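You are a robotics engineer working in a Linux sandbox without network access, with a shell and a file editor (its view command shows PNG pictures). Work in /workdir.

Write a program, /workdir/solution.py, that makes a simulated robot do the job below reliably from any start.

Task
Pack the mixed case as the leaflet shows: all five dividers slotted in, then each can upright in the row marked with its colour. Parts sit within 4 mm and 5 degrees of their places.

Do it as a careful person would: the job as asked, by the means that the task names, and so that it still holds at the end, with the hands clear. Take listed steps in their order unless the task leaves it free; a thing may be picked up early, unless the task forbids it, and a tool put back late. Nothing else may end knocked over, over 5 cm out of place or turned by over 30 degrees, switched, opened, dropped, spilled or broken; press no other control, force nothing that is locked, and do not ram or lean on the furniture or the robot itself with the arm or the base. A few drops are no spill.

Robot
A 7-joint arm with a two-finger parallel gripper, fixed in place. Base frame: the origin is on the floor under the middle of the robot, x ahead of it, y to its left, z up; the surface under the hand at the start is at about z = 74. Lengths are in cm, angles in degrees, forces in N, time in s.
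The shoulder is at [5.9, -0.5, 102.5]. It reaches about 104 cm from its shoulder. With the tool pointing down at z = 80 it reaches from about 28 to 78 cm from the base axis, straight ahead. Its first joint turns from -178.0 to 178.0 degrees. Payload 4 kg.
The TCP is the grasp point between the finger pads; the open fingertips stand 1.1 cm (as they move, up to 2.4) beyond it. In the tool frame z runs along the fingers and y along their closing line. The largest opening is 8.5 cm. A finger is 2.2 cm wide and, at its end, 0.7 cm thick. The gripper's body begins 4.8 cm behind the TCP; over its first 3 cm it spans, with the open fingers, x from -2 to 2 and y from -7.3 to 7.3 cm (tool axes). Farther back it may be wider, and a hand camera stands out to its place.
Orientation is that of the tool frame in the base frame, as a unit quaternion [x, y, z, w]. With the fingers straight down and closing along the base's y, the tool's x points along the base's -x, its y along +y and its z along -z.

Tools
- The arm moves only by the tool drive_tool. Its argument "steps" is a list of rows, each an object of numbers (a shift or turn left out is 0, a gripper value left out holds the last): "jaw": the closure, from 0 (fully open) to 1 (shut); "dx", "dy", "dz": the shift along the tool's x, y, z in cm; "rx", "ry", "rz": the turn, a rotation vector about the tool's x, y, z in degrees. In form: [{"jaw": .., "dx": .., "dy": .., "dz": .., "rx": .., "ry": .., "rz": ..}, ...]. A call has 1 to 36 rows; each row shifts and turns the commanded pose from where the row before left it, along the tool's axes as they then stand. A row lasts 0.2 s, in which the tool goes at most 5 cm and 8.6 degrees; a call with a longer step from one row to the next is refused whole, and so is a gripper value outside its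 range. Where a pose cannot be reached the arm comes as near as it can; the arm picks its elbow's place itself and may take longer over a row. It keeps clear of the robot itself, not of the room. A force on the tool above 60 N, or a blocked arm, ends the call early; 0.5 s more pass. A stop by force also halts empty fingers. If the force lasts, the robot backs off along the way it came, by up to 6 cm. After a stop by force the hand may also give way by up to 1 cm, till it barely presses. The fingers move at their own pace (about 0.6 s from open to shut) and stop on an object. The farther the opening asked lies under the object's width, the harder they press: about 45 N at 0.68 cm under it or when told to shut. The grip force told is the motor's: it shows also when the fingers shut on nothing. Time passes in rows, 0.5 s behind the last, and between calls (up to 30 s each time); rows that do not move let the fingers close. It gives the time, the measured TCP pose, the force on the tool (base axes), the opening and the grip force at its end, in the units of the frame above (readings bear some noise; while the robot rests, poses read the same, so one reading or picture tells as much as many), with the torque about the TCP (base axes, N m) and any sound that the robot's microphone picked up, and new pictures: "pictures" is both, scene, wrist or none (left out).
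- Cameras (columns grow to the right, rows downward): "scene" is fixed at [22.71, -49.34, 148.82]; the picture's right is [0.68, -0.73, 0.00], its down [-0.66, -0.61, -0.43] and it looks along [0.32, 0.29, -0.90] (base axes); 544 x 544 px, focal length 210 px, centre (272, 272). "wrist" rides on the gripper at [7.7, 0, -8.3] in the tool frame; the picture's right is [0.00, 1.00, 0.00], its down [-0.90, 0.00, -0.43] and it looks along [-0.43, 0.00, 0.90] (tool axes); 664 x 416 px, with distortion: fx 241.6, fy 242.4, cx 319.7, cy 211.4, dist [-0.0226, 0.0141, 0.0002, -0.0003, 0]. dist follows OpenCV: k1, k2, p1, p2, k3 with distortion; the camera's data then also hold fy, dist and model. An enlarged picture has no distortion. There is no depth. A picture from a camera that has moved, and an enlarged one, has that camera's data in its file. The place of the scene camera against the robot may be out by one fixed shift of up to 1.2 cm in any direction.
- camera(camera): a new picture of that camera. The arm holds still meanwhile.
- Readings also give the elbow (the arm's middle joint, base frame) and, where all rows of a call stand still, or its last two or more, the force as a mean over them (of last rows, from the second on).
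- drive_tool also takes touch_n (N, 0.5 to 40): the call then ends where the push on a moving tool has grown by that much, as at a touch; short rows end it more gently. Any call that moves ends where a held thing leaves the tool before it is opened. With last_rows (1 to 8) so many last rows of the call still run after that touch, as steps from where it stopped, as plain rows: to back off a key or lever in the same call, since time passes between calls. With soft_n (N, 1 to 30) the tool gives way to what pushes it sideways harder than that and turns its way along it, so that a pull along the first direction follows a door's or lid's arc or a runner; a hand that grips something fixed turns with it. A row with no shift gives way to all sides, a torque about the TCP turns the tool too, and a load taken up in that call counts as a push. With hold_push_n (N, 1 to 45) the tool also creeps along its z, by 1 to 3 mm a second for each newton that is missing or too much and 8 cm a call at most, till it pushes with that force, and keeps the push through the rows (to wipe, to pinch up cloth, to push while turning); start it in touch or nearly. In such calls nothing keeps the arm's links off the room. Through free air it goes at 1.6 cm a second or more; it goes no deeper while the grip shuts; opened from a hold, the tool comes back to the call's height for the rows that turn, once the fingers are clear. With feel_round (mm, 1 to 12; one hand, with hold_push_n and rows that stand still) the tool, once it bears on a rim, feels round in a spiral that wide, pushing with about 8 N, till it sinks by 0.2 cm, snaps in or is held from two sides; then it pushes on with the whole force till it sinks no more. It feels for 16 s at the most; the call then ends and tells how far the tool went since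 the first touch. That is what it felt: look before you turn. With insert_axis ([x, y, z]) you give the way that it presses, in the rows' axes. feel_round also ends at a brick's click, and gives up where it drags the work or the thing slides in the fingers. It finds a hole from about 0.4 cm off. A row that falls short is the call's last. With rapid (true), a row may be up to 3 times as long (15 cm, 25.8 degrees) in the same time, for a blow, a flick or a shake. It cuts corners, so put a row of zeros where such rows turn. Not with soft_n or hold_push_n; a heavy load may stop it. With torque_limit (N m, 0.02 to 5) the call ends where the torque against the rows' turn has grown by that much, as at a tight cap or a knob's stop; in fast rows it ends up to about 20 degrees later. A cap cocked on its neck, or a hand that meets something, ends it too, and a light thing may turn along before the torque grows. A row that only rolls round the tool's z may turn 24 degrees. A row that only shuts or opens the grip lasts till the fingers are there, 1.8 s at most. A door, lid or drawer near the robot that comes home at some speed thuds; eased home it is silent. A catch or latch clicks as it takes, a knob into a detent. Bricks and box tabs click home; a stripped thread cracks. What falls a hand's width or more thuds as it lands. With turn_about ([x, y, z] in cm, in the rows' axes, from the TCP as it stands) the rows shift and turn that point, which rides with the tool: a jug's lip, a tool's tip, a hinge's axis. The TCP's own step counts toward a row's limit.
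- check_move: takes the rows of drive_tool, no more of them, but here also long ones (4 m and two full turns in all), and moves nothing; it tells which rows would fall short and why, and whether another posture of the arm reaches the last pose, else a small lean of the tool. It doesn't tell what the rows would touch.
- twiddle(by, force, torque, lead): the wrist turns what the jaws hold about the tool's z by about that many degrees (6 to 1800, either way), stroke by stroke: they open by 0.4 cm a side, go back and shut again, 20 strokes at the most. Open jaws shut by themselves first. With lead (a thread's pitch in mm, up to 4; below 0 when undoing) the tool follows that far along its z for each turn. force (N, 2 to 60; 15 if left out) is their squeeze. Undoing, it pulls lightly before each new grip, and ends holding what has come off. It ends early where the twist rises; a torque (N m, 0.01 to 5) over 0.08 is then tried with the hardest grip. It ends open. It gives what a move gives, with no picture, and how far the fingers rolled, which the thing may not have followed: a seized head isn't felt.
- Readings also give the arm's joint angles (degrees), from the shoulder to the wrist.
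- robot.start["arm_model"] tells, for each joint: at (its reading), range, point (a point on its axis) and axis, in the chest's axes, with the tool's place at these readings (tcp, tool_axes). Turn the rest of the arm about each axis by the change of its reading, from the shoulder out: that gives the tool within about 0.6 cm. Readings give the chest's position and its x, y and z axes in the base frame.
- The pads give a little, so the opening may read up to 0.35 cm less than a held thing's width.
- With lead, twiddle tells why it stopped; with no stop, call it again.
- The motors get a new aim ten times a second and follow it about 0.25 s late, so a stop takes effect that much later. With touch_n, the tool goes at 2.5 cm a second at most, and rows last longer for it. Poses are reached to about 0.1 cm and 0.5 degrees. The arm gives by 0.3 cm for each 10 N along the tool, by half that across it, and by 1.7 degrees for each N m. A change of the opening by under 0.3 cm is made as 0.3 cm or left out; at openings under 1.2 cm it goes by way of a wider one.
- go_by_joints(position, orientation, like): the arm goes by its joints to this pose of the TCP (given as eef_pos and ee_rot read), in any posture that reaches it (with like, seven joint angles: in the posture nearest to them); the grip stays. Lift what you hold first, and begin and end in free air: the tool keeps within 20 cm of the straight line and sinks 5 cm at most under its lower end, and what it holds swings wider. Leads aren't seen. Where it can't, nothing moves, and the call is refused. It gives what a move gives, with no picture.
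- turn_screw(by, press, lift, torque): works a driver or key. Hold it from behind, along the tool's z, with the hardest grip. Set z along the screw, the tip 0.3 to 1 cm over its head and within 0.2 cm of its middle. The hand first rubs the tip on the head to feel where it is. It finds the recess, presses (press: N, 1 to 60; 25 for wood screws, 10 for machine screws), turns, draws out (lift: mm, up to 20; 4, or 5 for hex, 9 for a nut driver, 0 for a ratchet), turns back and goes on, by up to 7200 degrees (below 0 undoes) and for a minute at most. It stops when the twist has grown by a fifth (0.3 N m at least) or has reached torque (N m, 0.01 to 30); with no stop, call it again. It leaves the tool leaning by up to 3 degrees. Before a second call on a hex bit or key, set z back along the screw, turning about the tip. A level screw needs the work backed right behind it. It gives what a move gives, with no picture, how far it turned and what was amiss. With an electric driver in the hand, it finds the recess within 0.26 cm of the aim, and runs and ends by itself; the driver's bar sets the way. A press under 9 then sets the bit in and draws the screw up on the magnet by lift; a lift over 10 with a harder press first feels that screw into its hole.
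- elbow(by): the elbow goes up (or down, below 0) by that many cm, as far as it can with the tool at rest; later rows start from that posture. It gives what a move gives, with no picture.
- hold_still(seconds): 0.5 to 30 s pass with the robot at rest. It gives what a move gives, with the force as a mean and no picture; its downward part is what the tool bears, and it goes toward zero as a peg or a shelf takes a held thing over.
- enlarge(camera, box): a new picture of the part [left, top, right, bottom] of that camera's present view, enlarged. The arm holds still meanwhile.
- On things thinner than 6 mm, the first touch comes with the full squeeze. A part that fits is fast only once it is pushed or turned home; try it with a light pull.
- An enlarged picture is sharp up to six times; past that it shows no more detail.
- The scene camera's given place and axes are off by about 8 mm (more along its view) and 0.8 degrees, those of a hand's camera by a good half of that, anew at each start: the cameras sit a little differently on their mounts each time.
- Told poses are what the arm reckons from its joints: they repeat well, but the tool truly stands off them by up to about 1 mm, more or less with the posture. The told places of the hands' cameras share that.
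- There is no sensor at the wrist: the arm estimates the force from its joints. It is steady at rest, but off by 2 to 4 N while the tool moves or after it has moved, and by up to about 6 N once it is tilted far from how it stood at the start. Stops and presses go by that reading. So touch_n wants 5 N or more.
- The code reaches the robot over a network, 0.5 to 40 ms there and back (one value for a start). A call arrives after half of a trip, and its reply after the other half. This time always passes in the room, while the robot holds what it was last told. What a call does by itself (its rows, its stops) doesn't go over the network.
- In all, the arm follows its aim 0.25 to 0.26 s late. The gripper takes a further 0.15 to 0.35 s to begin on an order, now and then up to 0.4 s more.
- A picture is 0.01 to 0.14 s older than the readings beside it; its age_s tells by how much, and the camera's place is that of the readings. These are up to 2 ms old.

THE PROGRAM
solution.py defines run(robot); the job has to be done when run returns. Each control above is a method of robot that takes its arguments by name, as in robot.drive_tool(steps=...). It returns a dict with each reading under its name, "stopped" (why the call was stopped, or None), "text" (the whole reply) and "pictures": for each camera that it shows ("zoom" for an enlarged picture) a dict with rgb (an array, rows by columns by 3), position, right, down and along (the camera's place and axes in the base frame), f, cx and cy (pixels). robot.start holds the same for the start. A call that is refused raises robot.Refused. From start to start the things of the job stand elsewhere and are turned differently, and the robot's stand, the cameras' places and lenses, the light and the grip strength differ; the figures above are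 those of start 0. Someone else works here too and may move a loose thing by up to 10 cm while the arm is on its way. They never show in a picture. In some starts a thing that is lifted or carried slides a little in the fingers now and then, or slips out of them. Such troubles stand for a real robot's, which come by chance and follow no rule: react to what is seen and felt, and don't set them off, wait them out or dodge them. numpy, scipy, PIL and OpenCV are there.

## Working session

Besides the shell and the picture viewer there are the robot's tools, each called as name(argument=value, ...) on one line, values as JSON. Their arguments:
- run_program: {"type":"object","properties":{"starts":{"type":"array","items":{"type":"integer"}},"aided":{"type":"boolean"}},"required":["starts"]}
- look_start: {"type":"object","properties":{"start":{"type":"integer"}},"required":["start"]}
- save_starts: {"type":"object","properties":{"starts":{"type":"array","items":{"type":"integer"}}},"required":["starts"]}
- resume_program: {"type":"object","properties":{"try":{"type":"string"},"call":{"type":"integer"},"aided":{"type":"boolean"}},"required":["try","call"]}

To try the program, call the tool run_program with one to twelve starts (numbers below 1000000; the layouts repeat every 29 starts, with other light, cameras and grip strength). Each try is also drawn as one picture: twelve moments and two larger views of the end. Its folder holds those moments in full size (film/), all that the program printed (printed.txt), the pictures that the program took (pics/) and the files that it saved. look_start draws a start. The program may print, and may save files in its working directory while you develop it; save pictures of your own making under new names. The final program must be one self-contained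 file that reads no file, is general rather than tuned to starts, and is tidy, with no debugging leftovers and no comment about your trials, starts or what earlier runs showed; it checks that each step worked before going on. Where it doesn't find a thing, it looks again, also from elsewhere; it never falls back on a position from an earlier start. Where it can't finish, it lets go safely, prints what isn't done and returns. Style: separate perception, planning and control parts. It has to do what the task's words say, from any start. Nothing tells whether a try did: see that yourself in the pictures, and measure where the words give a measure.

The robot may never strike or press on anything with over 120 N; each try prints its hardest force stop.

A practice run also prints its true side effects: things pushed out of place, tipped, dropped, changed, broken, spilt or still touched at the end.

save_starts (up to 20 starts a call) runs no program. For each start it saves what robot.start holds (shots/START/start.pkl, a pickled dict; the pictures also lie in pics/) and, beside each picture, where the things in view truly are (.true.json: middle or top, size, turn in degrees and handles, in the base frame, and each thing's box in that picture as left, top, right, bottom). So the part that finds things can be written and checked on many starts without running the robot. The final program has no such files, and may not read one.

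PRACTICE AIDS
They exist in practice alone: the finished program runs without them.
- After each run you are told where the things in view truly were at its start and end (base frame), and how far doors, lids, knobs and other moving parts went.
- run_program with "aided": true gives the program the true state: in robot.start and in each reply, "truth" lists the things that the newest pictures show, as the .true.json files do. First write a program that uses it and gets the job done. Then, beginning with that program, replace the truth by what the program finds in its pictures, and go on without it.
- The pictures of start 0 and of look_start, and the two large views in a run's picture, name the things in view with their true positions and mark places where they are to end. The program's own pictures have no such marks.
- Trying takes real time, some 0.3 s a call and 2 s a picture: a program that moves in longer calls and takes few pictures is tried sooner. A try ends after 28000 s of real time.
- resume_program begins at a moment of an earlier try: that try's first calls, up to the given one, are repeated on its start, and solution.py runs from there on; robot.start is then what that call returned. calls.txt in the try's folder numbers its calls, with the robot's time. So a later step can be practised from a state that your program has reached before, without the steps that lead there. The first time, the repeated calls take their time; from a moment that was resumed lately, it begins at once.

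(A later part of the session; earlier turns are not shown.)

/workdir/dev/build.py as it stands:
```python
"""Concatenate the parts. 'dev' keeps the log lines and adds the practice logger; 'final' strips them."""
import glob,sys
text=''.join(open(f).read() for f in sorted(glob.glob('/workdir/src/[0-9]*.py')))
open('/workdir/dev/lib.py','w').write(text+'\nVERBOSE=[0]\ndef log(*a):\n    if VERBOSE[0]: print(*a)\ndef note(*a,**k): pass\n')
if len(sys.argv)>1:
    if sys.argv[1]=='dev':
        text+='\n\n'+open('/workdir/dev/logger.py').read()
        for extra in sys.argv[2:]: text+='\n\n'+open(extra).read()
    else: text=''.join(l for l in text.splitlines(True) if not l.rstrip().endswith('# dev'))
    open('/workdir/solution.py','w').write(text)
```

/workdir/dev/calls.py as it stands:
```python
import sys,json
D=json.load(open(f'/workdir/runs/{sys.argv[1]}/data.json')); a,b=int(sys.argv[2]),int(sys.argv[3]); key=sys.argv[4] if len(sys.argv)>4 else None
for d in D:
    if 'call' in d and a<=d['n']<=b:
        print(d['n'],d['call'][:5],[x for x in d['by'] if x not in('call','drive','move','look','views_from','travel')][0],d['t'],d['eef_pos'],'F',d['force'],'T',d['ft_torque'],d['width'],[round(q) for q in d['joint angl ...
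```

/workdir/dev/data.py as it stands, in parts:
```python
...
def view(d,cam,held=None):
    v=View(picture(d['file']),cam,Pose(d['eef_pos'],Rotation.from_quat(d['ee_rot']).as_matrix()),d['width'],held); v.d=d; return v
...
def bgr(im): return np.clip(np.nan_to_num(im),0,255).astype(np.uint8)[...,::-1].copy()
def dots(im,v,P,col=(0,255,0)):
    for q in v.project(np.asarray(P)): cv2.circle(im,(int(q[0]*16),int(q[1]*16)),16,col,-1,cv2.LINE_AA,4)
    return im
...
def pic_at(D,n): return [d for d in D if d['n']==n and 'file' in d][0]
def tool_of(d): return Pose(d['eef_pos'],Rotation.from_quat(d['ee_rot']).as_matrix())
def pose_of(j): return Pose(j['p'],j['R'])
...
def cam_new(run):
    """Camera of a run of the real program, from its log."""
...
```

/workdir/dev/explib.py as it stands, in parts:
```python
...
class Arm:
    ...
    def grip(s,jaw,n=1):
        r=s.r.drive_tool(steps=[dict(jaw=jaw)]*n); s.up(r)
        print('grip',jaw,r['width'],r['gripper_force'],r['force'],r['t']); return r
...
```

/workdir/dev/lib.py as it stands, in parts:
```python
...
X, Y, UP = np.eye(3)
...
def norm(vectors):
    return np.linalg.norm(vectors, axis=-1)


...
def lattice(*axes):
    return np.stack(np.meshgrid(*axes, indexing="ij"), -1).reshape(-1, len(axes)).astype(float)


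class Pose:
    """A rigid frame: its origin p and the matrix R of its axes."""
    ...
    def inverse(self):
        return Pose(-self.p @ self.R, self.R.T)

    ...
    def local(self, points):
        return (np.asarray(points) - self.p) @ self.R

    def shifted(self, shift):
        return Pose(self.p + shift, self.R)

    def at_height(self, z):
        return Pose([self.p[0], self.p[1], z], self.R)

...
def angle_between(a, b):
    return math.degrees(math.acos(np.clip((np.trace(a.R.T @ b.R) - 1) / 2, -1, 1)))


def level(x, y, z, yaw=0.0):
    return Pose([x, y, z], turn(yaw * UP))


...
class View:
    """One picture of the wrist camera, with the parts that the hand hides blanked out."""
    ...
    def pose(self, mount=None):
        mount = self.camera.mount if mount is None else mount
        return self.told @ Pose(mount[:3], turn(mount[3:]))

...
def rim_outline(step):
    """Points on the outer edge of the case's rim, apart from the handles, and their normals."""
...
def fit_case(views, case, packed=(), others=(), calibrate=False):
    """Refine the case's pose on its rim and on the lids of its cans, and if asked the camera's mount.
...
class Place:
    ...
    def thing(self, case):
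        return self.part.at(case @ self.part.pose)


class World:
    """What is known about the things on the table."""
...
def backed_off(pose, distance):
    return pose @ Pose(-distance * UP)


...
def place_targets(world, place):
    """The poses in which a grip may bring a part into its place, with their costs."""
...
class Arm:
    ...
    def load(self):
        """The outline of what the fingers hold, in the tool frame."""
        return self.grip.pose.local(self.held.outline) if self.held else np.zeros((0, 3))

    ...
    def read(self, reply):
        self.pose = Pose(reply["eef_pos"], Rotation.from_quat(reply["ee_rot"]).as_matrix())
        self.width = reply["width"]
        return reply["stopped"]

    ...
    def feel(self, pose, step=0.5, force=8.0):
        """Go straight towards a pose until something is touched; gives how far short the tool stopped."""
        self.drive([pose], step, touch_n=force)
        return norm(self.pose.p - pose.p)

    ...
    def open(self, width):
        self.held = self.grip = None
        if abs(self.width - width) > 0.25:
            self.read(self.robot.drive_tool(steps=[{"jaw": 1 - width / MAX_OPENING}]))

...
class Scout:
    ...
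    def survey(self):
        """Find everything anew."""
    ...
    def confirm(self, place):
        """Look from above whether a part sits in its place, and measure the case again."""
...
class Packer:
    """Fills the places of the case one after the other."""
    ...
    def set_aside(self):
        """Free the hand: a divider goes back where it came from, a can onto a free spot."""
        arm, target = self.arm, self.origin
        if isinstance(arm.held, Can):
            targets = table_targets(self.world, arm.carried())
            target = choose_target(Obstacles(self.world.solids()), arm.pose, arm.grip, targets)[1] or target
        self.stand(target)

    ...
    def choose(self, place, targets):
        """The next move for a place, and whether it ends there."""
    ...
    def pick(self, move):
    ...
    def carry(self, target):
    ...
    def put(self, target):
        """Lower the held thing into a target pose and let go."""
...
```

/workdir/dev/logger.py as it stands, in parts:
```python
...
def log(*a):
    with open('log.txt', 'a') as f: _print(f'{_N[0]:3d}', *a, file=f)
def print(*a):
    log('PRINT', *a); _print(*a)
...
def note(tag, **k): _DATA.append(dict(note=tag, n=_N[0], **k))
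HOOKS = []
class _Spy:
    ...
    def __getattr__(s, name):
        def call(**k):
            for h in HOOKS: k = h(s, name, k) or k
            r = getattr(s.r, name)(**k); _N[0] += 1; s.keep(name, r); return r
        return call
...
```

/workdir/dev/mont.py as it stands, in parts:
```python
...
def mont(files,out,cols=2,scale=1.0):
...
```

```bash
cd /workdir; python3 dev/calls.py 015_start2 26 46 long | cut -c1-260; python3 - <<'E'
import json
D=json.load(open('/workdir/runs/015_start2/data.json'))
for d in D:
    if d.get('truth') and d['n'] in (30,39,48): 
        print(d['n']); [print('  ',t) for t in d['truth'] if 'case' in t['name'] or 'long' in t['name'] or 'holder' in t['name']]
E
```

```text
26 camer view_case 41.5 [49.91, -9.15, 105.55] F [0.2, -2.4, -0.3] T [0.43, -0.03, 0.01] 8.53 [2, 29, 6, 69, 12, 95, -132]  [([57.0, 13.1, 78.3], 5.0, 0), ([57.3, 9.7, 78.3], 5.0, 0)]
27 drive opposite_views 47.9 [56.06, 14.43, 98.59] F [-1.0, -0.3, 0.5] T [0.11, -0.07, 0.25] 8.53 [22, 35, -8, 72, 22, 80, -113]  []
28 camer opposite_views 47.9 [56.06, 14.43, 98.59] F [-1.0, -0.3, 0.5] T [0.11, -0.07, 0.25] 8.53 [22, 35, -8, 72, 22, 80, -113]  [([57.0, 13.1, 78.3], 5.0, 0), ([57.3, 9.7, 78.3], 5.0, 0)]
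29 drive opposite_views 54.1 [57.84, 5.07, 98.43] F [-0.7, -0.9, -1.9] T [0.34, -0.19, 0.2] 8.53 [-34, 49, -66, 72, 26, 80, 78]  []
30 camer opposite_views 54.1 [57.84, 5.07, 98.43] F [-0.7, -0.9, -1.9] T [0.34, -0.19, 0.2] 8.53 [-34, 49, -66, 72, 26, 80, 78]  [([57.0, 13.1, 78.3], 5.0, 0), ([57.3, 9.7, 78.3], 5.0, 0)]
31 drive open 56.0 [57.84, 5.08, 98.44] F [-0.7, -1.0, -1.9] T [0.35, -0.19, 0.2] 2.02 [-34, 49, -66, 72, 26, 80, 77]  []
32 drive pick 59.5 [57.13, 9.88, 90.27] F [-1.0, -0.9, 0.0] T [0.29, -0.24, 0.1] 2.02 [-6, 40, -30, 82, 21, 64, -22]  []
33 drive pick 60.2 [57.14, 9.67, 87.29] F [-1.3, -1.3, 0.8] T [0.1, -0.06, 0.05] 2.02 [-7, 42, -30, 85, 23, 59, -23]  []
34 drive feel 63.4 [57.11, 9.75, 81.04] F [-0.2, 0.7, 1.3] T [0.14, 0.04, 0.24] 2.02 [-5, 47, -27, 88, 25, 51, -26]  []
35 drive take 64.5 [57.11, 9.76, 81.14] F [-0.1, 1.0, 0.9] T [0.1, 0.08, 0.21] 0.29 [-5, 47, -27, 88, 25, 51, -26]  []
36 drive carry 65.9 [57.16, 9.77, 84.18] F [-0.5, -1.3, -0.8] T [0.39, 0.04, -0.02] 0.29 [-6, 44, -28, 87, 24, 55, -24]  []
37 drive carry 70.6 [50.77, -11.88, 93.46] F [-1.2, -0.5, -0.8] T [0.22, -0.15, 0.11] 0.29 [-48, 38, -55, 92, 33, 68, 75]  []
38 camer fill 70.6 [50.77, -11.88, 93.46] F [-1.2, -0.5, -0.8] T [0.22, -0.15, 0.11] 0.29 [-48, 38, -55, 92, 33, 68, 75]  [([57.0, 13.2, 78.3], 5.0, 0), ([50.8, -11.7, 90.7], 89.0, 0)]
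39 drive put 71.3 [50.82, -12.0, 93.43] F [-1.1, -0.7, -0.5] T [0.25, -0.16, 0.2] 0.29 [-48, 38, -55, 91, 34, 68, 75]  []
40 drive feel 73.6 [50.73, -12.02, 88.88] F [-0.3, -0.1, -1.5] T [0.17, 0.07, 0.28] 0.29 [-47, 41, -52, 96, 36, 62, 72]  []
41 drive settle 74.3 [50.87, -12.01, 88.9] F [-0.5, -0.1, -1.2] T [0.18, -0.03, 0.22] 0.29 [-46, 42, -52, 95, 37, 62, 72]  []
42 drive settle 75.0 [50.85, -12.01, 88.9] F [-0.3, 0.1, -1.1] T [0.17, 0.05, 0.23] 0.29 [-46, 41, -52, 95, 36, 62, 72]  []
43 drive settle 75.7 [50.86, -12.03, 88.91] F [-0.5, -0.8, -1.1] T [0.23, 0.03, 0.21] 0.29 [-46, 42, -52, 95, 37, 62, 72]  []
44 drive feel 78.0 [50.82, -12.05, 85.77] F [-0.5, -0.5, -0.6] T [0.3, 0.3, 0.25] 0.32 [-45, 44, -50, 97, 39, 58, 71] stopped in row 9: the force on []
45 drive put 80.0 [50.81, -12.02, 93.49] F [-1.1, -0.9, -1.7] T [0.17, 0.04, 0.01] 0.29 [-48, 38, -54, 91, 32, 68, 76]  []
46 drive carry 81.0 [50.81, -12.01, 93.5] F [-1.0, -0.9, -1.6] T [0.17, 0.05, -0.01] 0.29 [-48, 38, -54, 91, 33, 68, 76]  []
30
   {'name': 'can case', 'centre': [47.4, -12.0, 77.9], 'size': [31.2, 22.0, 7.8], 'yaw': -91.0, 'tilt': 0, 'foot_top_z': [74.0, 81.8]}
   {'name': 'long divider', 'centre': [57.0, 13.1, 78.3], 'size': [28.3, 0.3, 7.0], 'yaw': 5.0, 'tilt': 0, 'foot_top_z': [74.8, 81.8]}
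   {'name': 'long divider', 'centre': [57.3, 9.7, 78.3], 'size': [28.3, 0.3, 7.0], 'yaw': 5.0, 'tilt': 0, 'foot_top_z': [74.8, 81.8]}
```

```bash
cd /workdir; grep -h "EXP\|PRINT" runs/013_start*/log.txt | cut -c1-170; echo; grep -h "EXP\|PRINT" runs/014_start*/log.txt | cut -c1-170; ls start0/pics; ls shots | head -30
```

```text
 39 EXP 0.15 0 0 h 0.0 case moved [0.1 0.  0. ] 0.0 div [0.16 0.   0.  ] 0 [0.39, 0.04, 0.18] grip [0.03 0.   2.98]
 44 EXP -0.15 0 0 h -0.03 case moved [-0.1 -0.   0. ] 0.0 div [-0.14 -0.1   0.  ] 0 [0.43, 0.22, 0.04] grip [0.03 0.   2.98]
 49 EXP 0.25 0 0 h 4.94 case moved [ 0.4  -0.09  0.  ] 0.0 div [ 0.36 -0.09  5.  ] 9 [0.26, -0.24, 0.24] grip [0.03 0.   2.98]
 71 EXP -0.25 0 0 h 4.99 case moved [-0.4  -0.01  0.  ] 0.0 div [-0.34 -0.01  5.  ] 8 [0.33, 0.04, 0.11] grip [0.03 0.   3.02]
 93 EXP 0.35 0 0 h 4.59 case moved [ 0.4  -0.09  0.  ] 0.0 div [0.46 0.01 4.7 ] 11 [0.78, 0.06, 0.19] grip [0.01 0.   2.93]
115 EXP -0.35 0 0 h 4.72 case moved [-0.5  -0.01  0.  ] 0.0 div [-0.54 -0.11  4.7 ] 10 [0.25, -0.13, 0.32] grip [-0.08  0.    2.97]
137 EXP 0.5 0 0 h 4.67 case moved [ 0.5  -0.09  0.  ] 0.0 div [ 0.56 -0.09  4.7 ] 11 [0.34, -0.22, 0.27] grip [-0.01  0.    2.93]
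159 EXP -0.5 0 0 h 3.62 case moved [0. 0. 0.] 0.0 div [-0.65  0.09  3.7 ] 16 [0.37, -0.03, -0.04] grip [-0.03  0.    2.81]
181 EXP 0 0.3 0 h 0.01 case moved [-0.1  0.1  0. ] 0.0 div [-0.15  0.1   0.  ] 0 [0.12, 0.1, 0.14] grip [-0.06  0.    2.94]
186 EXP 0 -0.4 0 h 6.89 case moved [ 0.  -0.1  0. ] 0.0 div [ 0.06 -0.3   6.9 ] 3 [0.32, -0.16, 0.04] grip [-0.06  0.    2.94]
208 EXP 0 0.5 0 h 7.2 case moved [0. 0. 0.] 0.0 div [0.05 0.5  7.2 ] 0 [-0.03, -0.06, 0.25] grip [-0.07  0.    2.97]
235 EXP 0 0 1 h -0.01 case moved [0.2 0.  0. ] 0.0 div [0.26 0.   0.  ] 0 [0.01, 0.17, 0.28] grip [0.02 0.   3.  ]
245 EXP 0.3 0 1 h 0.0 case moved [ 0.4  -0.09  0.  ] 1.0 div [ 0.56 -0.09  0.  ] 0 [0.29, 0.05, 0.19] grip [0.02 0.   3.  ]
255 EXP -0.3 0 1 h 5.22 case moved [-0.5  -0.11  0.  ] 0.0 div [-0.34 -0.01  5.2 ] 7 [-0.18, 0.09, 0.15] grip [0.02 0.   3.  ]
282 EXP 0.5 0 1 h -0.02 case moved [0.6  0.01 0.  ] 0.0 div [0.66 0.01 0.  ] 0 [0.4, -0.08, 0.12] grip [0.08 0.   2.9 ]
292 EXP -0.5 0 1 h 3.57 case moved [0. 0. 0.] 0.0 div [-0.55  0.09  3.6 ] 16 [0.23, -0.12, 0.21] grip [0.08 0.   2.9 ]
 39 EXP 0.15 0 0 h 0.0 case moved [0.1 0.  0. ] 0.0 div [ 0.14 -0.1   0.  ] 0 [0.21, 0.04, 0.04] grip [-0.01  0.    2.96]
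 44 EXP -0.15 0 0 h 0.02 case moved [-0.1 -0.   0. ] 0.0 div [-0.16 -0.01  0.  ] 0 [-0.04, 0.1, 0.05] grip [-0.01  0.    2.96]
 49 EXP 0.25 0 0 h 0.01 case moved [ 0.3  -0.09  0.  ] 0.0 div [ 0.34 -0.09  0.  ] 0 [-0.06, 0.03, -0.12] grip [-0.01  0.    2.96]
 54 EXP -0.25 0 0 h -0.01 case moved [-0.4  -0.12  0.  ] 0.0 div [-0.36 -0.12  0.  ] 0 [0.29, -0.1, 0.08] grip [-0.01  0.    2.96]
 59 EXP 0.35 0 0 h 4.5 case moved [0.6  0.02 0.  ] 0.0 div [0.54 0.02 4.5 ] 5 [-0.11, 0.16, -0.08] grip [-0.01  0.    2.96]
 81 EXP -0.35 0 0 h -0.02 case moved [-0.3  -0.11  0.  ] -1.0000000000000142 div [-0.36 -0.12  0.  ] 0 [0.0, -0.17, -0.21] grip [0.05 0.   2.99]
 86 EXP 0.5 0 0 h -0.02 case moved [ 0.4  -0.08  0.  ] 0.0 div [ 0.44 -0.09  0.  ] 0 [-0.24, -0.11, -0.06] grip [0.05 0.   2.99]
 91 EXP -0.5 0 0 h 3.54 case moved [-0.3  -0.01  0.  ] 0.0 div [-0.76 -0.03  3.6 ] 16 [-0.16, 0.15, 0.03] grip [0.05 0.   2.99]
113 EXP 0 0.3 0 h 0.01 case moved [-0.01  0.2   0.  ] 0.0 div [0.03 0.3  0.  ] 0 [0.06, -0.07, -0.13] grip [0.02 0.   2.92]
118 EXP 0 -0.4 0 h 7.22 case moved [0. 0. 0.] 0.0 div [-0.05 -0.4   7.2 ] 0 [-0.34, -0.16, -0.12] grip [0.02 0.   2.92]
140 EXP 0 0.5 0 h 7.19 case moved [0. 0. 0.] 0.0 div [-0.08  0.49  7.2 ] 0 [0.01, -0.35, 0.01] grip [0.03 0.   2.99]
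167 EXP 0 0 1 h 3.62 case moved [ 0.3  -0.09  0.  ] 0.0 div [-0.06 -0.01  3.7 ] 16 [-0.04, 0.1, -0.08] grip [0.02 0.   3.  ]
194 EXP 0.3 0 1 h 0.01 case moved [ 0.4  -0.08  0.  ] 0.0 div [0.44 0.01 0.  ] 0 [0.18, -0.09, -0.12] grip [-0.01  0.    2.87]
204 EXP -0.3 0 1 h -0.02 case moved [-0.2  -0.01  0.  ] 0.0 div [-0.16 -0.01  0.  ] 0 [0.01, -0.18, -0.12] grip [-0.01  0.    2.87]
214 EXP 0.5 0 1 h -0.02 case moved [ 0.6  -0.08  0.  ] 0.0 div [ 0.64 -0.08  0.  ] 0 [0.05, -0.01, -0.08] grip [-0.01  0.    2.87]
224 EXP -0.5 0 1 h -0.02 case moved [-0.3  -0.01  0.  ] 0.0 div [-0.36 -0.12  0.  ] 0 [0.02, -0.04, 0.06] grip [-0.01  0.    2.87]

 41 EXP 0 0.4 0 h -0.0 case moved [0.6  0.01 0.  ] 0 div [0.55 0.01 0.  ] 0 [0.07 0.08]
 48 EXP 0 -0.4 0 h 0.01 case moved [-0.1 -0.   0. ] 0 div [-0.15 -0.    0.  ] 1 [0.1  0.06]
 72 EXP 0 0.25 0.2 h -0.03 case moved [0.5  0.11 0.  ] 0 div [0.55 0.21 0.  ] 0 [0.03 0.07]
 79 EXP 0 -0.25 -0.2 h 3.63 case moved [ 0.6  -0.09  0.  ] 1 div [-0.14 -0.2   3.7 ] 16 [0.09 0.05]
103 EXP 0 0.25 -0.2 h 7.04 case moved [ 1.   -0.08  0.  ] 0 div [ 0.86 -0.19  7.1 ] 1 [0.14 0.11]
127 EXP 0 0 0 h 4.31 case moved [0.7  0.01 0.  ] 1 div [ 0.06 -0.1   4.3 ] 15 [0.09 0.15]
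 41 EXP 0 0.4 0 h -0.02 case moved [ 0.7  -0.07  0.  ] 0 div [ 0.64 -0.08  0.  ] 0 [0.13 0.12]
 48 EXP 0 -0.4 0 h 5.76 case moved [ 0.31 -0.19  0.  ] 0 div [-0.06 -0.1   5.8 ] 7 [0.05 0.05]
 72 EXP 0 0.25 0.2 h 5.33 case moved [0.4  0.01 0.  ] 1 div [0.53 0.12 5.3 ] 8 [0.07 0.05]
 96 EXP 0 -0.25 -0.2 h 5.29 case moved [ 0.4  -0.08  0.  ] 0 div [ 0.04 -0.2   5.3 ] 9 [0.11 0.08]
120 EXP 0 0.25 -0.2 h 3.5 case moved [ 0.3  -0.09  0.  ] 1 div [ 0.35 -0.29  3.6 ] 16 [0.18 0.25]
144 EXP 0 0 0 h 0.01 case moved [0.09 0.2  0.  ] 0 div [ 0.14 -0.2   0.  ] 0 [0.04 0.05]
000_scene.json
000_scene.png
000_wrist.json
000_wrist.png
0
1
10
11
12
13
14
15
16
17
18
19
2
3
4
5
6
7
8
9
```

```bash
cd /workdir; python3 - <<'E'
import json,glob
for run in sorted(glob.glob('runs/0[01]*')):
    try: D=json.load(open(run+'/data.json'))
    except Exception: continue
    seen=set(); out=[]
    for i,d in enumerate(D):
        for t in d.get('truth') or []:
            if ('divider' in t['name'] and 'holder' not in t['name'] or ' can' in t['name']) and t['tilt']>3 and d['width']>7:
                k=(t['name'],tuple(round(x/2) for x in t['centre']),round(t['tilt']/5))
                if k not in seen: seen.add(k); out.append((d.get('n',i),t['name'],t['centre'],t['yaw'],t['tilt']))
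    if out: print(run); [print('   ',o) for o in out[:12]]
E
grep -h -B3 "slipped out\|slid in" runs/01[12]*/log.txt runs/015_start[457]/log.txt | cut -c1-160
```

```text
runs/010_start4
    (39, 'long divider', [45.2, 5.0, 78.5], 55.0, 98)
    (57, 'long divider', [47.8, 2.8, 81.7], 85.0, 17)
    (57, 'long divider', [45.2, 5.2, 78.5], 55.0, 98)
    (75, 'short divider', [43.8, 2.7, 84.7], -5.0, 7)
    (93, 'long divider', [47.8, 3.5, 81.8], 86.0, 18)
    (93, 'short divider', [43.8, 3.2, 84.8], -2.0, 8)
    (111, 'short divider', [43.9, -4.4, 82.0], -1.0, 26)
    (139, 'long divider', [46.1, 1.8, 83.8], 93.0, 34)
    (139, 'long divider', [41.3, 5.0, 77.9], 53.0, 180)
    (139, 'short divider', [44.4, 1.5, 87.7], -15.0, 40)
    (139, 'short divider', [42.7, -6.7, 81.8], 11.0, 34)
    (139, 'pale ale can', [50.5, 4.1, 81.9], -107.0, 42)
runs/010_start7
    (199, 'lager can', [57.0, 34.2, 77.3], 57.0, 90)
runs/012_start0
    (297, 'stout can', [-25.2, -59.8, 3.3], 92.0, 90)
runs/012_start5
    (96, 'long divider', [56.7, 6.2, 83.1], 5.0, 7)
    (132, 'short divider', [53.0, -11.9, 76.0], 3.0, 122)
    (168, 'short divider', [53.0, -11.9, 76.0], 3.0, 123)
runs/015_start4
    (291, 'long divider', [49.5, 1.4, 79.0], 73.0, 79)
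156    at [ 33.2  -41.93 119.99] err [-0.03  0.   -0.01] 0.3 w 6.54 
158    at [ 47.48 -27.92 119.98] err [ 0.03  0.04 -0.02] 0.2 w 6.54 
160 SOUND ['heard: thud']
160 PRINT Looking again: the orange can slipped out of the fingers.
--
289    at [ 36.21 -63.89  86.5 ] err [ 0.06 -0.04 -0.1 ] 0.4 w 8.51 
290    grip 6.61
291    at [ 36.18 -63.9   89.59] err [-0.05 -0.03  0.03] 0.0 w 6.61 
292 PRINT Looking again: the black can slipped out of the fingers.
--
124    at [ 53.04 -15.39  81.19] err [-0.11 -0.12 -0.05] 0.3 w 2.02 
125    grip 0.29
126    at [ 53.06 -15.41  84.2 ] err [ 0.02 -0.05 -0.01] 0.2 w 0.29 
127 PRINT Looking again: the short divider slipped out of the fingers.
--
160    at [ 53.21 -18.72  81.34] err [-0.04  0.02  0.1 ] 0.2 w 2.05 
161    grip 0.29
162    at [ 53.22 -18.73  84.32] err [ 0.   -0.01 -0.02] 0.0 w 0.25 
163 PRINT Looking again: the short divider slipped out of the fingers.
--
 89    at [44.87 26.33 81.19] err [ 0.03  0.03 -0.05] 0.4 w 2.03 
 90    grip 0.29
 91    at [44.9  26.24 84.27] err [ 0.03 -0.09  0.07] 0.2 w 0.0 
 91 PRINT Looking again: the long divider slipped out of the fingers.
--
235    grip 0.32
236    at [44.85 26.3  84.17] err [-0.06 -0.07 -0.06] 0.2 w 0.0 stopped in row 3: the held thing left the tool; the commande
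237    alarm 0.0
237 PRINT Looking again: the long divider slipped out of the fingers.
--
284    at [47.46  1.   93.65] err [-0.01  0.03 -0.01] 0.1 w 0.29 
285    at [47.01  5.1  93.54] err [  2.25 -21.09   5.2 ] 53.4 w 0.0 stopped in row 5: the held thing left the tool; the commande
286    alarm 0.0
286 PRINT Looking again: the long divider slipped out of the fingers.
--
 36    at [54.59 18.71 84.29] err [-0.03  0.1   0.02] 0.1 w 0.29 
 37    at [54.95 16.35 93.6 ] err [-2.48 17.19  0.03] 4.5 w 0.0 stopped in row 6: the held thing left the tool; the commande
 38    alarm 0.0
 38 PRINT Looking again: the long divider slipped out of the fingers.
--
368    at [ 37.55 -45.36  89.51] err [-0.09  0.01 -0.04] 0.0 w 6.55 
369    at [ 37.76 -39.5   91.97] err [ -7.94 -48.63 -15.98] 4.0 w 1.51 stopped in row 4: the held thing left the tool; the commande
370    alarm 0.0
370 PRINT Looking again: the black can slipped out of the fingers.
```

```bash
cd /workdir; ls runs/00[2-7]*/pics/ | grep -c zoom; ls runs/00[2-7]*/pics/*zoom*.png | head -40; cat dev/mont.py
```

```text
40
runs/003_start0/pics/001_zoom.png
runs/003_start0/pics/002_zoom.png
runs/003_start0/pics/003_zoom.png
runs/004_start0/pics/015_zoom.png
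runs/006_start0/pics/027_zoom.png
runs/006_start0/pics/030_zoom.png
runs/006_start0/pics/036_zoom.png
runs/006_start0/pics/037_zoom.png
runs/006_start0/pics/042_zoom.png
runs/006_start0/pics/045_zoom.png
runs/006_start0/pics/046_zoom.png
runs/006_start0/pics/051_zoom.png
runs/006_start0/pics/054_zoom.png
runs/006_start0/pics/058_zoom.png
runs/007_start0/pics/005_zoom.png
runs/007_start0/pics/008_zoom.png
runs/007_start0/pics/010_zoom.png
runs/007_start0/pics/012_zoom.png
runs/007_start0/pics/016_zoom.png
runs/007_start0/pics/020_zoom.png
import sys,cv2,numpy as np
def mont(files,out,cols=2,scale=1.0):
    ims=[cv2.imread(f) if isinstance(f,str) else f for f in files]
    h=max(i.shape[0] for i in ims); w=max(i.shape[1] for i in ims)
    rows=(len(ims)+cols-1)//cols
    M=np.zeros((h*rows,w*cols,3),np.uint8)
    for k,i in enumerate(ims):
        y,x=(k//cols)*h,(k%cols)*w
        M[y:y+i.shape[0],x:x+i.shape[1]]=i
        if isinstance(files[k],str): cv2.putText(M,'/'.join(files[k].split('/')[-3::2]),(x+4,y+14),0,0.45,(0,255,255),1)
    if scale!=1: M=cv2.resize(M,None,fx=scale,fy=scale,interpolation=cv2.INTER_AREA if scale<1 else cv2.INTER_CUBIC)
    cv2.imwrite(out,M)
if __name__=='__main__':
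    mont(sys.argv[4:],sys.argv[1],int(sys.argv[2]),float(sys.argv[3]))
```

```bash
cd /workdir; rm -f /tmp/m.png; python3 dev/mont.py /tmp/m.png 4 0.55 $(ls runs/00[346]*/pics/*zoom*.png | head -14) runs/007_start0/pics/005_zoom.png runs/007_start0/pics/008_zoom.png
```

```text
(no output)
```

View /tmp/m.png

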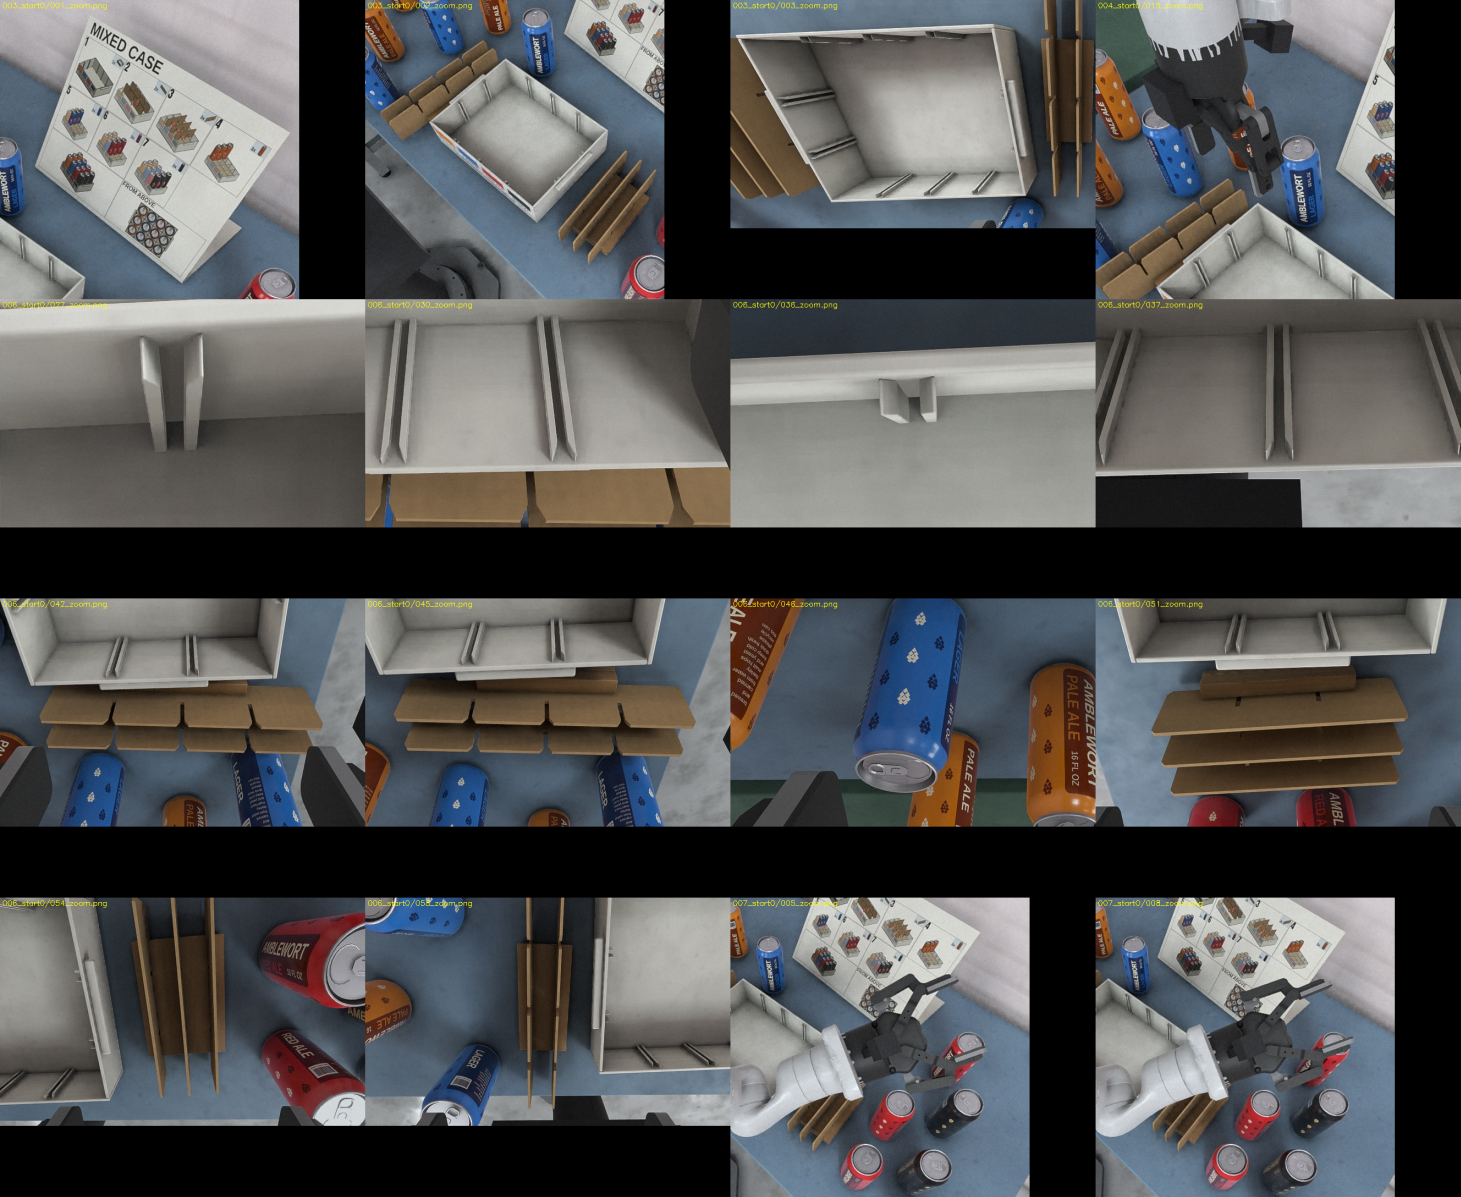

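```bash
cd /workdir; python3 - <<'E'
s=open('dev/logger.py').read()
s=s.replace("""        def call(**k):
""","""        def call(**k):
            if _N[0] > CAP[0] or _time.time() - _T0 > CAP[1]: raise SystemError('practice cap reached')
""").replace("HOOKS = []","HOOKS = []; CAP = [1300, 1200]; _T0 = _time.time()")
open('dev/logger.py','w').write(s)
E
cat > dev/exp_jiggle.py <<'E'
def _truth(self):
    arm,w=self.arm,self.world
    r=arm.robot.camera(camera='wrist'); T=r['truth']; c=[t for t in T if t['name']=='can case'][0]
    d=min([t for t in T if t['name']==arm.held.name],key=lambda t:norm(t['centre']-arm.pose.p))
    return c,d,View(r['pictures']['wrist'],arm.camera,arm.pose,arm.width,arm.pose.place(arm.load))
def _work(self):
    w,arm=self.world,self.arm
    self.scout.survey()
    O=[(.35,0),(-.35,0),(.5,0),(-.5,0),(0,.45),(0,-.45),(.3,.3),(-.3,-.3)]
    V=[(.3,.2,.15),(.3,.2,.3)]
    TR={0:[o+v for v in V for o in O],1:[],2:[o+V[1] for o in O],3:[],4:[]}
    for k in range(3):
      place=w.places[k]
      for along,side,a,b,pitch in TR[k]+[(0,0)+V[1]]:
        if not arm.held:
            move,_=self.choose(place,place_targets(w,place)); self.pick(move); self.carry(move.target); target=move.target
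        c,d,v=_truth(self); w.case=level(*c['centre'][:2],0,w.case.yaw)
        w.case=level(*w.case.p,fit_case([v],w.case)[0].yaw); case=w.case
        slot=place.thing(case).pose; slot=min((slot,slot@level(0,0,0,180)),key=lambda p:angle_between(p,target))
        mid=np.array(d['centre']); want=slot.place([along,side,0])
        goal=(slot@arm.grip.pose); goal=Pose(np.r_[(arm.pose.p+want-mid)[:2],goal.p[2]],goal.R)
        arm.move([goal.shifted(8*UP)],step=1.5)
        hs=np.arange(7.8,6.3,-pitch/6); ph=np.arange(len(hs))*np.pi/3
        path=[goal.shifted(slot.R@[a*np.cos(p),b*np.sin(p),h]) for h,p in zip(hs,ph)]+[goal.shifted(6.2*UP)]
        rows=[]; last=arm.pose
        for p in path:
            ch=last.inverse()@p; rows.append(dict(zip(("dx","dy","dz","rx","ry","rz"),np.r_[ch.p,Rotation.from_matrix(ch.R).as_rotvec(degrees=True)].tolist()))); last=p
        while rows:
            if arm.read(arm.robot.drive_tool(steps=rows[:36],touch_n=8)): log('stopped in jiggle',arm.pose.p[2]-goal.p[2]); break
            rows=rows[36:]
        else: arm.feel(goal.shifted(-UP))
        h=arm.pose.p[2]-goal.p[2]
        c2,d2,_=_truth(self)
        log('EXP',k,(along,side),(a,b,pitch),'h',round(h,2),'case moved',(slot.R.T@(np.array(c2['centre'])-c['centre']))[:2],c2['yaw']-c['yaw'],'div',slot.local(d2['centre']),d2['tilt'])
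        if (along,side)==(0,0):
            arm.open(2.0); arm.move([backed_off(arm.pose,9)]); self.scout.confirm(place); continue
        arm.move([arm.pose.at_height(goal.p[2]+12)],step=1.2)
        if h>0.3 or d2['tilt']>1: self.set_aside()
Packer.work=_work
E
python3 dev/build.py dev dev/exp_jiggle.py
```

```text
(no output)
```

run_program(starts=[2], aided=true)

```text
start 2: the program ran to its end; ended at 513 s after 232 calls; force stops 0; side effects: none; picture: runs/016_start2/film.png
truly, at the start (base frame, cm): can case middle [47.4, -12.0, 77.9], turned -91.0 degrees; long divider middle [57.0, 13.1, 78.3], turned 5.0 degrees; long divider middle [57.3, 9.7, 78.3], turned 5.0 degrees; short divider middle [45.2, -33.1, 78.3], turned -1.0 degrees; short divider middle [45.1, -36.5, 78.3], turned -1.0 degrees; short divider middle [45.1, -39.9, 78.3], turned -1.0 degrees; pale ale can middle [50.9, 35.6, 81.8], turned -105.0 degrees; pale ale can middle [38.0, 35.6, 81.8], turned 60.0 degrees; pale ale can middle [69.8, 24.2, 81.8], turned -95.0 degrees; lager can middle [38.8, 23.6, 81.8], turned -39.0 degrees; lager can middle [58.8, 21.3, 81.8], turned -113.0 degrees; lager can middle [65.5, -12.3, 81.8], turned 155.0 degrees; red ale can middle [39.0, -49.0, 81.8], turned -70.0 degrees; red ale can middle [49.1, -47.4, 81.8], turned -108.0 degrees; red ale can middle [70.0, -24.2, 81.8], turned 151.0 degrees; stout can middle [38.6, -62.8, 81.8], turned 161.0 degrees
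truly, at the end (base frame, cm): can case middle [48.2, -12.0, 77.9], turned -88.0 degrees; long divider middle [57.0, 13.8, 78.3], turned 5.0 degrees; long divider middle [51.8, -11.8, 77.9], turned 92.0 degrees; short divider middle [45.2, -33.1, 78.3], turned -1.0 degrees; short divider middle [45.1, -36.5, 78.3], turned -1.0 degrees; short divider middle [45.1, -39.9, 78.3], turned -1.0 degrees; pale ale can middle [50.9, 35.6, 81.8], turned -105.0 degrees; pale ale can middle [38.0, 35.6, 81.8], turned 60.0 degrees; pale ale can middle [69.8, 24.2, 81.8], turned -95.0 degrees; lager can middle [38.8, 23.6, 81.8], turned -39.0 degrees; lager can middle [58.8, 21.3, 81.8], turned -113.0 degrees; lager can middle [65.5, -12.3, 81.8], turned 155.0 degrees; red ale can middle [39.0, -49.0, 81.8], turned -70.0 degrees; red ale can middle [49.1, -47.4, 81.8], turned -108.0 degrees; red ale can middle [70.0, -24.2, 81.8], turned 151.0 degrees; stout can middle [38.6, -62.8, 81.8], turned 161.0 degrees
back (most recent call last):
  File "solution.py", line 1540, in run
    try: _run(_Spy(robot))
         ~~~~^^^^^^^^^^^^^
  File "solution.py", line 1501, in run
    Packer(robot).work()
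    ~~~~~~~~~~~~~~~~~~^^
  File "solution.py", line 1582, in _work
    arm.open(2.0); arm.move([backed_off(arm.pose,9)]); self.scout.confirm(place); continue
                                                       ~~~~~~~~~~~~~~~~~~^^^^^^^
  File "solution.py", line 1370, in confirm
    raise Trouble(f"the {thing.name} does not sit in its place")
<run_path>.Trouble: the long divider does not sit in its place
```

```bash
cd /workdir; grep -h "EXP\|PRINT\|stopped in j" runs/016_start2/log.txt | cut -c1-170; tail -22 runs/016_start2/log.txt | head -12 | cut -c1-150
```

```text
 43 EXP 0 (0.35, 0) (0.3, 0.2, 0.15) h 0.01 case moved [ 0.4  -0.09] 0.0 div [ 0.36 -0.1   0.  ] 0
 50 EXP 0 (-0.35, 0) (0.3, 0.2, 0.15) h 0.0 case moved [-0.3  -0.01] 0.0 div [-0.43 -0.11  0.  ] 0
 57 EXP 0 (0.5, 0) (0.3, 0.2, 0.15) h 0.01 case moved [ 0.6  -0.09] 0.0 div [0.46 0.01 0.  ] 0
 64 EXP 0 (-0.5, 0) (0.3, 0.2, 0.15) h -0.02 case moved [-0.6  -0.01] 0.0 div [-0.63 -0.01  0.  ] 0
 71 EXP 0 (0, 0.45) (0.3, 0.2, 0.15) h -0.01 case moved [-0.1 -0.1] 2.0 div [-0.04  0.4   0.  ] 0
 76 stopped in jiggle 7.060000000000002
 77 EXP 0 (0, -0.45) (0.3, 0.2, 0.15) h 7.06 case moved [-0.3  -0.19] -1.0 div [-0.07 -0.5   7.1 ] 0
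105 EXP 0 (0.3, 0.3) (0.3, 0.2, 0.15) h 0.0 case moved [0.3 0.2] 1.0 div [0.27 0.2  0.  ] 0
112 EXP 0 (-0.3, -0.3) (0.3, 0.2, 0.15) h 0.0 case moved [-0.3 -0.4] -1.0 div [-0.35 -0.4   0.  ] 0
118 EXP 0 (0.35, 0) (0.3, 0.2, 0.3) h 0.0 case moved [ 0.4 -0.1] -1.0 div [ 0.26 -0.1   0.  ] 0
124 EXP 0 (-0.35, 0) (0.3, 0.2, 0.3) h 0.0 case moved [-0.3 -0.1] -1.0 div [-0.23 -0.1   0.  ] 0
130 EXP 0 (0.5, 0) (0.3, 0.2, 0.3) h 0.0 case moved [ 0.5 -0. ] 1.0 div [ 0.47 -0.    0.  ] 0
136 EXP 0 (-0.5, 0) (0.3, 0.2, 0.3) h -0.02 case moved [-0.5   0.01] 0.0 div [-0.45  0.01  0.  ] 0
140 stopped in jiggle 7.050422634780105
141 EXP 0 (0, 0.45) (0.3, 0.2, 0.3) h 7.05 case moved [ 0.2 -0. ] 0.0 div [-0.15  0.4   7.1 ] 1
166 stopped in jiggle 7.080219117148573
167 EXP 0 (0, -0.45) (0.3, 0.2, 0.3) h 7.08 case moved [ 0.1 -0.2] 0.0 div [-0.06 -0.5   7.1 ] 0
194 EXP 0 (0.3, 0.3) (0.3, 0.2, 0.3) h -0.02 case moved [0.3  0.19] 1.0 div [0.22 0.19 0.  ] 0
198 stopped in jiggle 7.04395996477308
199 EXP 0 (-0.3, -0.3) (0.3, 0.2, 0.3) h 7.04 case moved [-0.1 -0.1] 0.0 div [-0.41 -0.39  7.1 ] 0
225 EXP 0 (0, 0) (0.3, 0.2, 0.3) h -0.03 case moved [-0.1 -0.1] 0.0 div [-0.12 -0.1   0.  ] 0
225 EXP 0 (0, 0) (0.3, 0.2, 0.3) h -0.03 case moved [-0.1 -0.1] 0.0 div [-0.12 -0.1   0.  ] 0
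227    at [ 51.73 -11.9   89.8 ] err [-0.02 -0.    0.01] 0.0 w 2.02 
229    at [ 50.1  -12.83 104.7 ] err [-0.06  0.07  0.03] 0.6 w 8.5 
231    at [ 46.05 -10.91 104.66] err [ 0.01 -0.01 -0.01] 0.2 w 8.5 
232   case [ 48.03 -11.92] 91.96 found [ 67. 220.] of [ 67. 220.] lids 0
232   seated? [ 0.09 -0.17] 0.93
232   seated? [0.2  0.17] 0.29
232 Traceback (most recent call last):
  File "solution.py", line 1540, in run
    try: _run(_Spy(robot))
         ~~~~^^^^^^^^^^^^^
  File "solution.py", line 1501, in run
```

```bash
cd /workdir/dev; cat > t10.py <<'E'
from data import *
D,cam,case=cam_new('016_start2'); case=level(48.03,-11.92,0,91.96)
w=World(); th=w.places[0].thing(case); ims=[]
for n in (230,232):
    v=view(pic_at(D,n),cam); im=bgr(v.unmasked)
    dots(im,v,th.pose.place(lattice(np.linspace(-14,14,8),[0],[3.5])))
    ims.append(im)
mont(ims,'/tmp/m.png',2,1.1)
E
rm -f /tmp/m.png; python3 t10.py
```

```text
(no output)
```

View /tmp/m.png

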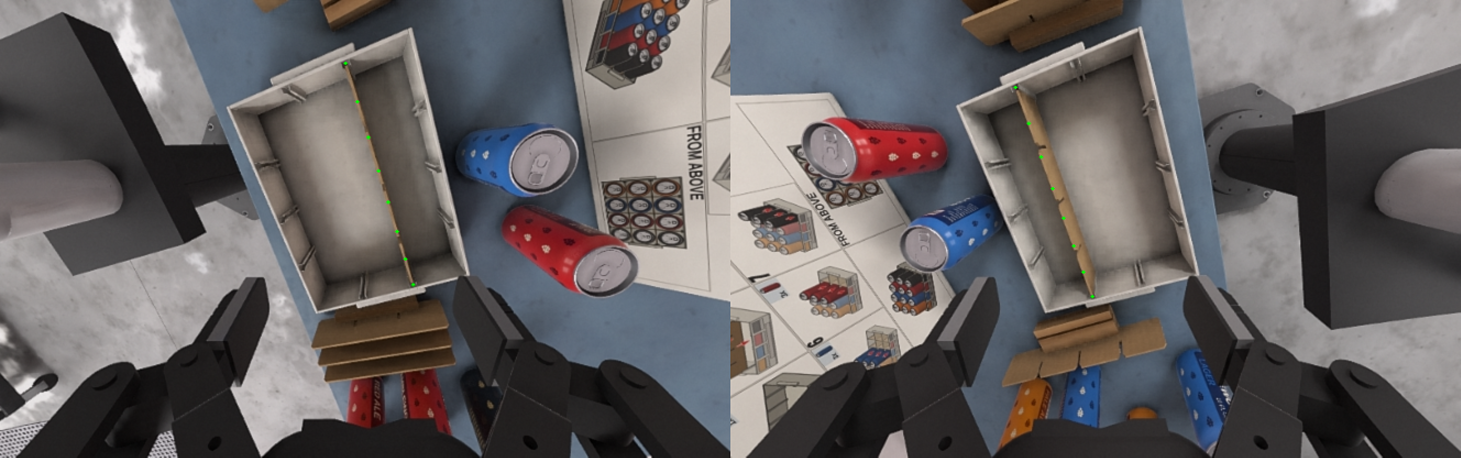

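```bash
cd /workdir/dev; cat > t11.py <<'E'
from data import *
for run in ['011_start0','011_start2','012_start0','012_start1','012_start3','012_start5','015_start1','015_start2','015_start4','015_start6','015_start7']:
    D=load(run); out=[]
    for i,d in enumerate(D):
        if d.get('note')=='hover_case' and D[i-1].get('truth') and D[i-1]['width']<1:
            h=D[i-1]; tool=tool_of(h); T=h['truth']
            c=[t for t in T if t['name']=='can case']
            if not c: c=[[t for t in x['truth'] if t['name']=='can case'] for x in D[:i] if x.get('truth')]; c=[x for x in c if x][-1]
            c=c[0]; dv=min([t for t in T if 'divider' in t['name'] and 'holder' not in t['name']],key=lambda t:norm(t['centre']-tool.p))
            y=tool.R[:,1]*[1,1,0]; true=(np.array(dv['centre'])-c['centre'])@y
            hov=pose_of(d['pose']); put=[x for x in D[i:] if x.get('note')=='put'][0]; tg=pose_of(put['pose'])
            k=min([0,3.6,-3.6,7.2,-7.2],key=lambda k:abs(true-k))
            out.append('%s h%+.2f w%+.2f s%.2f'%(dv['name'][0],(tool.p-hov.p)@y-true,(tool.p-tg.p)@y-(true-k),d['share']))
    print(run,' | '.join(out))
E
python3 t11.py; grep -h -A1 "^ *[0-9]*   case" ../runs/015_start6/log.txt ../runs/015_start7/log.txt | grep "case\|PRINT" | cut -c1-120 | awk '/PRINT/{print p; print} {p=$0}'
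```

```text
011_start0 l h-0.02 w+0.01 s1.00 | l h+0.01 w+0.08 s1.00 | s h-0.09 w-0.08 s1.00 | s h-0.04 w-0.02 s1.00 | s h-0.07 w-0.07 s1.00
011_start2 
012_start0 l h-0.01 w+0.02 s1.00 | l h-0.03 w+0.00 s1.00 | s h-0.06 w-0.04 s1.00 | s h-0.10 w-0.11 s1.00 | s h-0.01 w-0.07 s0.99
012_start1 l h+0.07 w+0.09 s1.00 | l h+0.09 w+0.05 s1.00 | s h+0.05 w+0.10 s0.90 | s h+0.04 w+0.03 s0.86 | s h-0.03 w+0.02 s0.83
012_start3 l h-0.07 w-0.01 s0.99 | l h-0.04 w-0.05 s0.98 | s h-0.05 w+0.01 s0.82 | s h-0.06 w-0.05 s0.93 | s h-0.03 w+0.02 s0.95
164   case [41.14 -3.09] 82.41 found [ 3. 10.] of [11. 41.] lids 0
164 PRINT Looking again: the case is no longer where it was.
208   case [41.2 -3.1] 82.55 found [3. 9.] of [11. 41.] lids 0
208 PRINT Looking again: the case is no longer where it was.
364   case [40.24 -4.57] 91.25 found [10. 14.] of [30. 38.] lids 2
364 PRINT Looking again: the case is no longer where it was.Traceback (most recent call last):
  File "/workdir/dev/t11.py", line 11, in <module>
    hov=pose_of(d['pose']); put=[x for x in D[i:] if x.get('note')=='put'][0]; tg=pose_of(put['pose'])
                                ~~~~~~~~~~~~~~~~~~~~~~~~~~~~~~~~~~~~~~~~~~^^^
IndexError: list index out of range
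```

```bash
cd /workdir/dev; cat > t10.py <<'E'
from data import *
ims=[]
for run,ns in (('015_start6',(164,)),('015_start7',(364,235)),('015_start1',(378,))):
    D,cam,case=cam_new(run)
    for n in ns:
        d=pic_at(D,n); v=view(d,cam); im=bgr(v.unmasked)
        c=pose_of([x for x in D if x.get('note')=='high_case' and x['n']<n][-1]['pose'])
        dots(im,v,c.place(rim_outline(1.5)[0])); ims.append(im)
mont(ims,'/tmp/m.png',2,1.0)
E
rm -f /tmp/m.png; python3 t10.py
```

```text
(no output)
```

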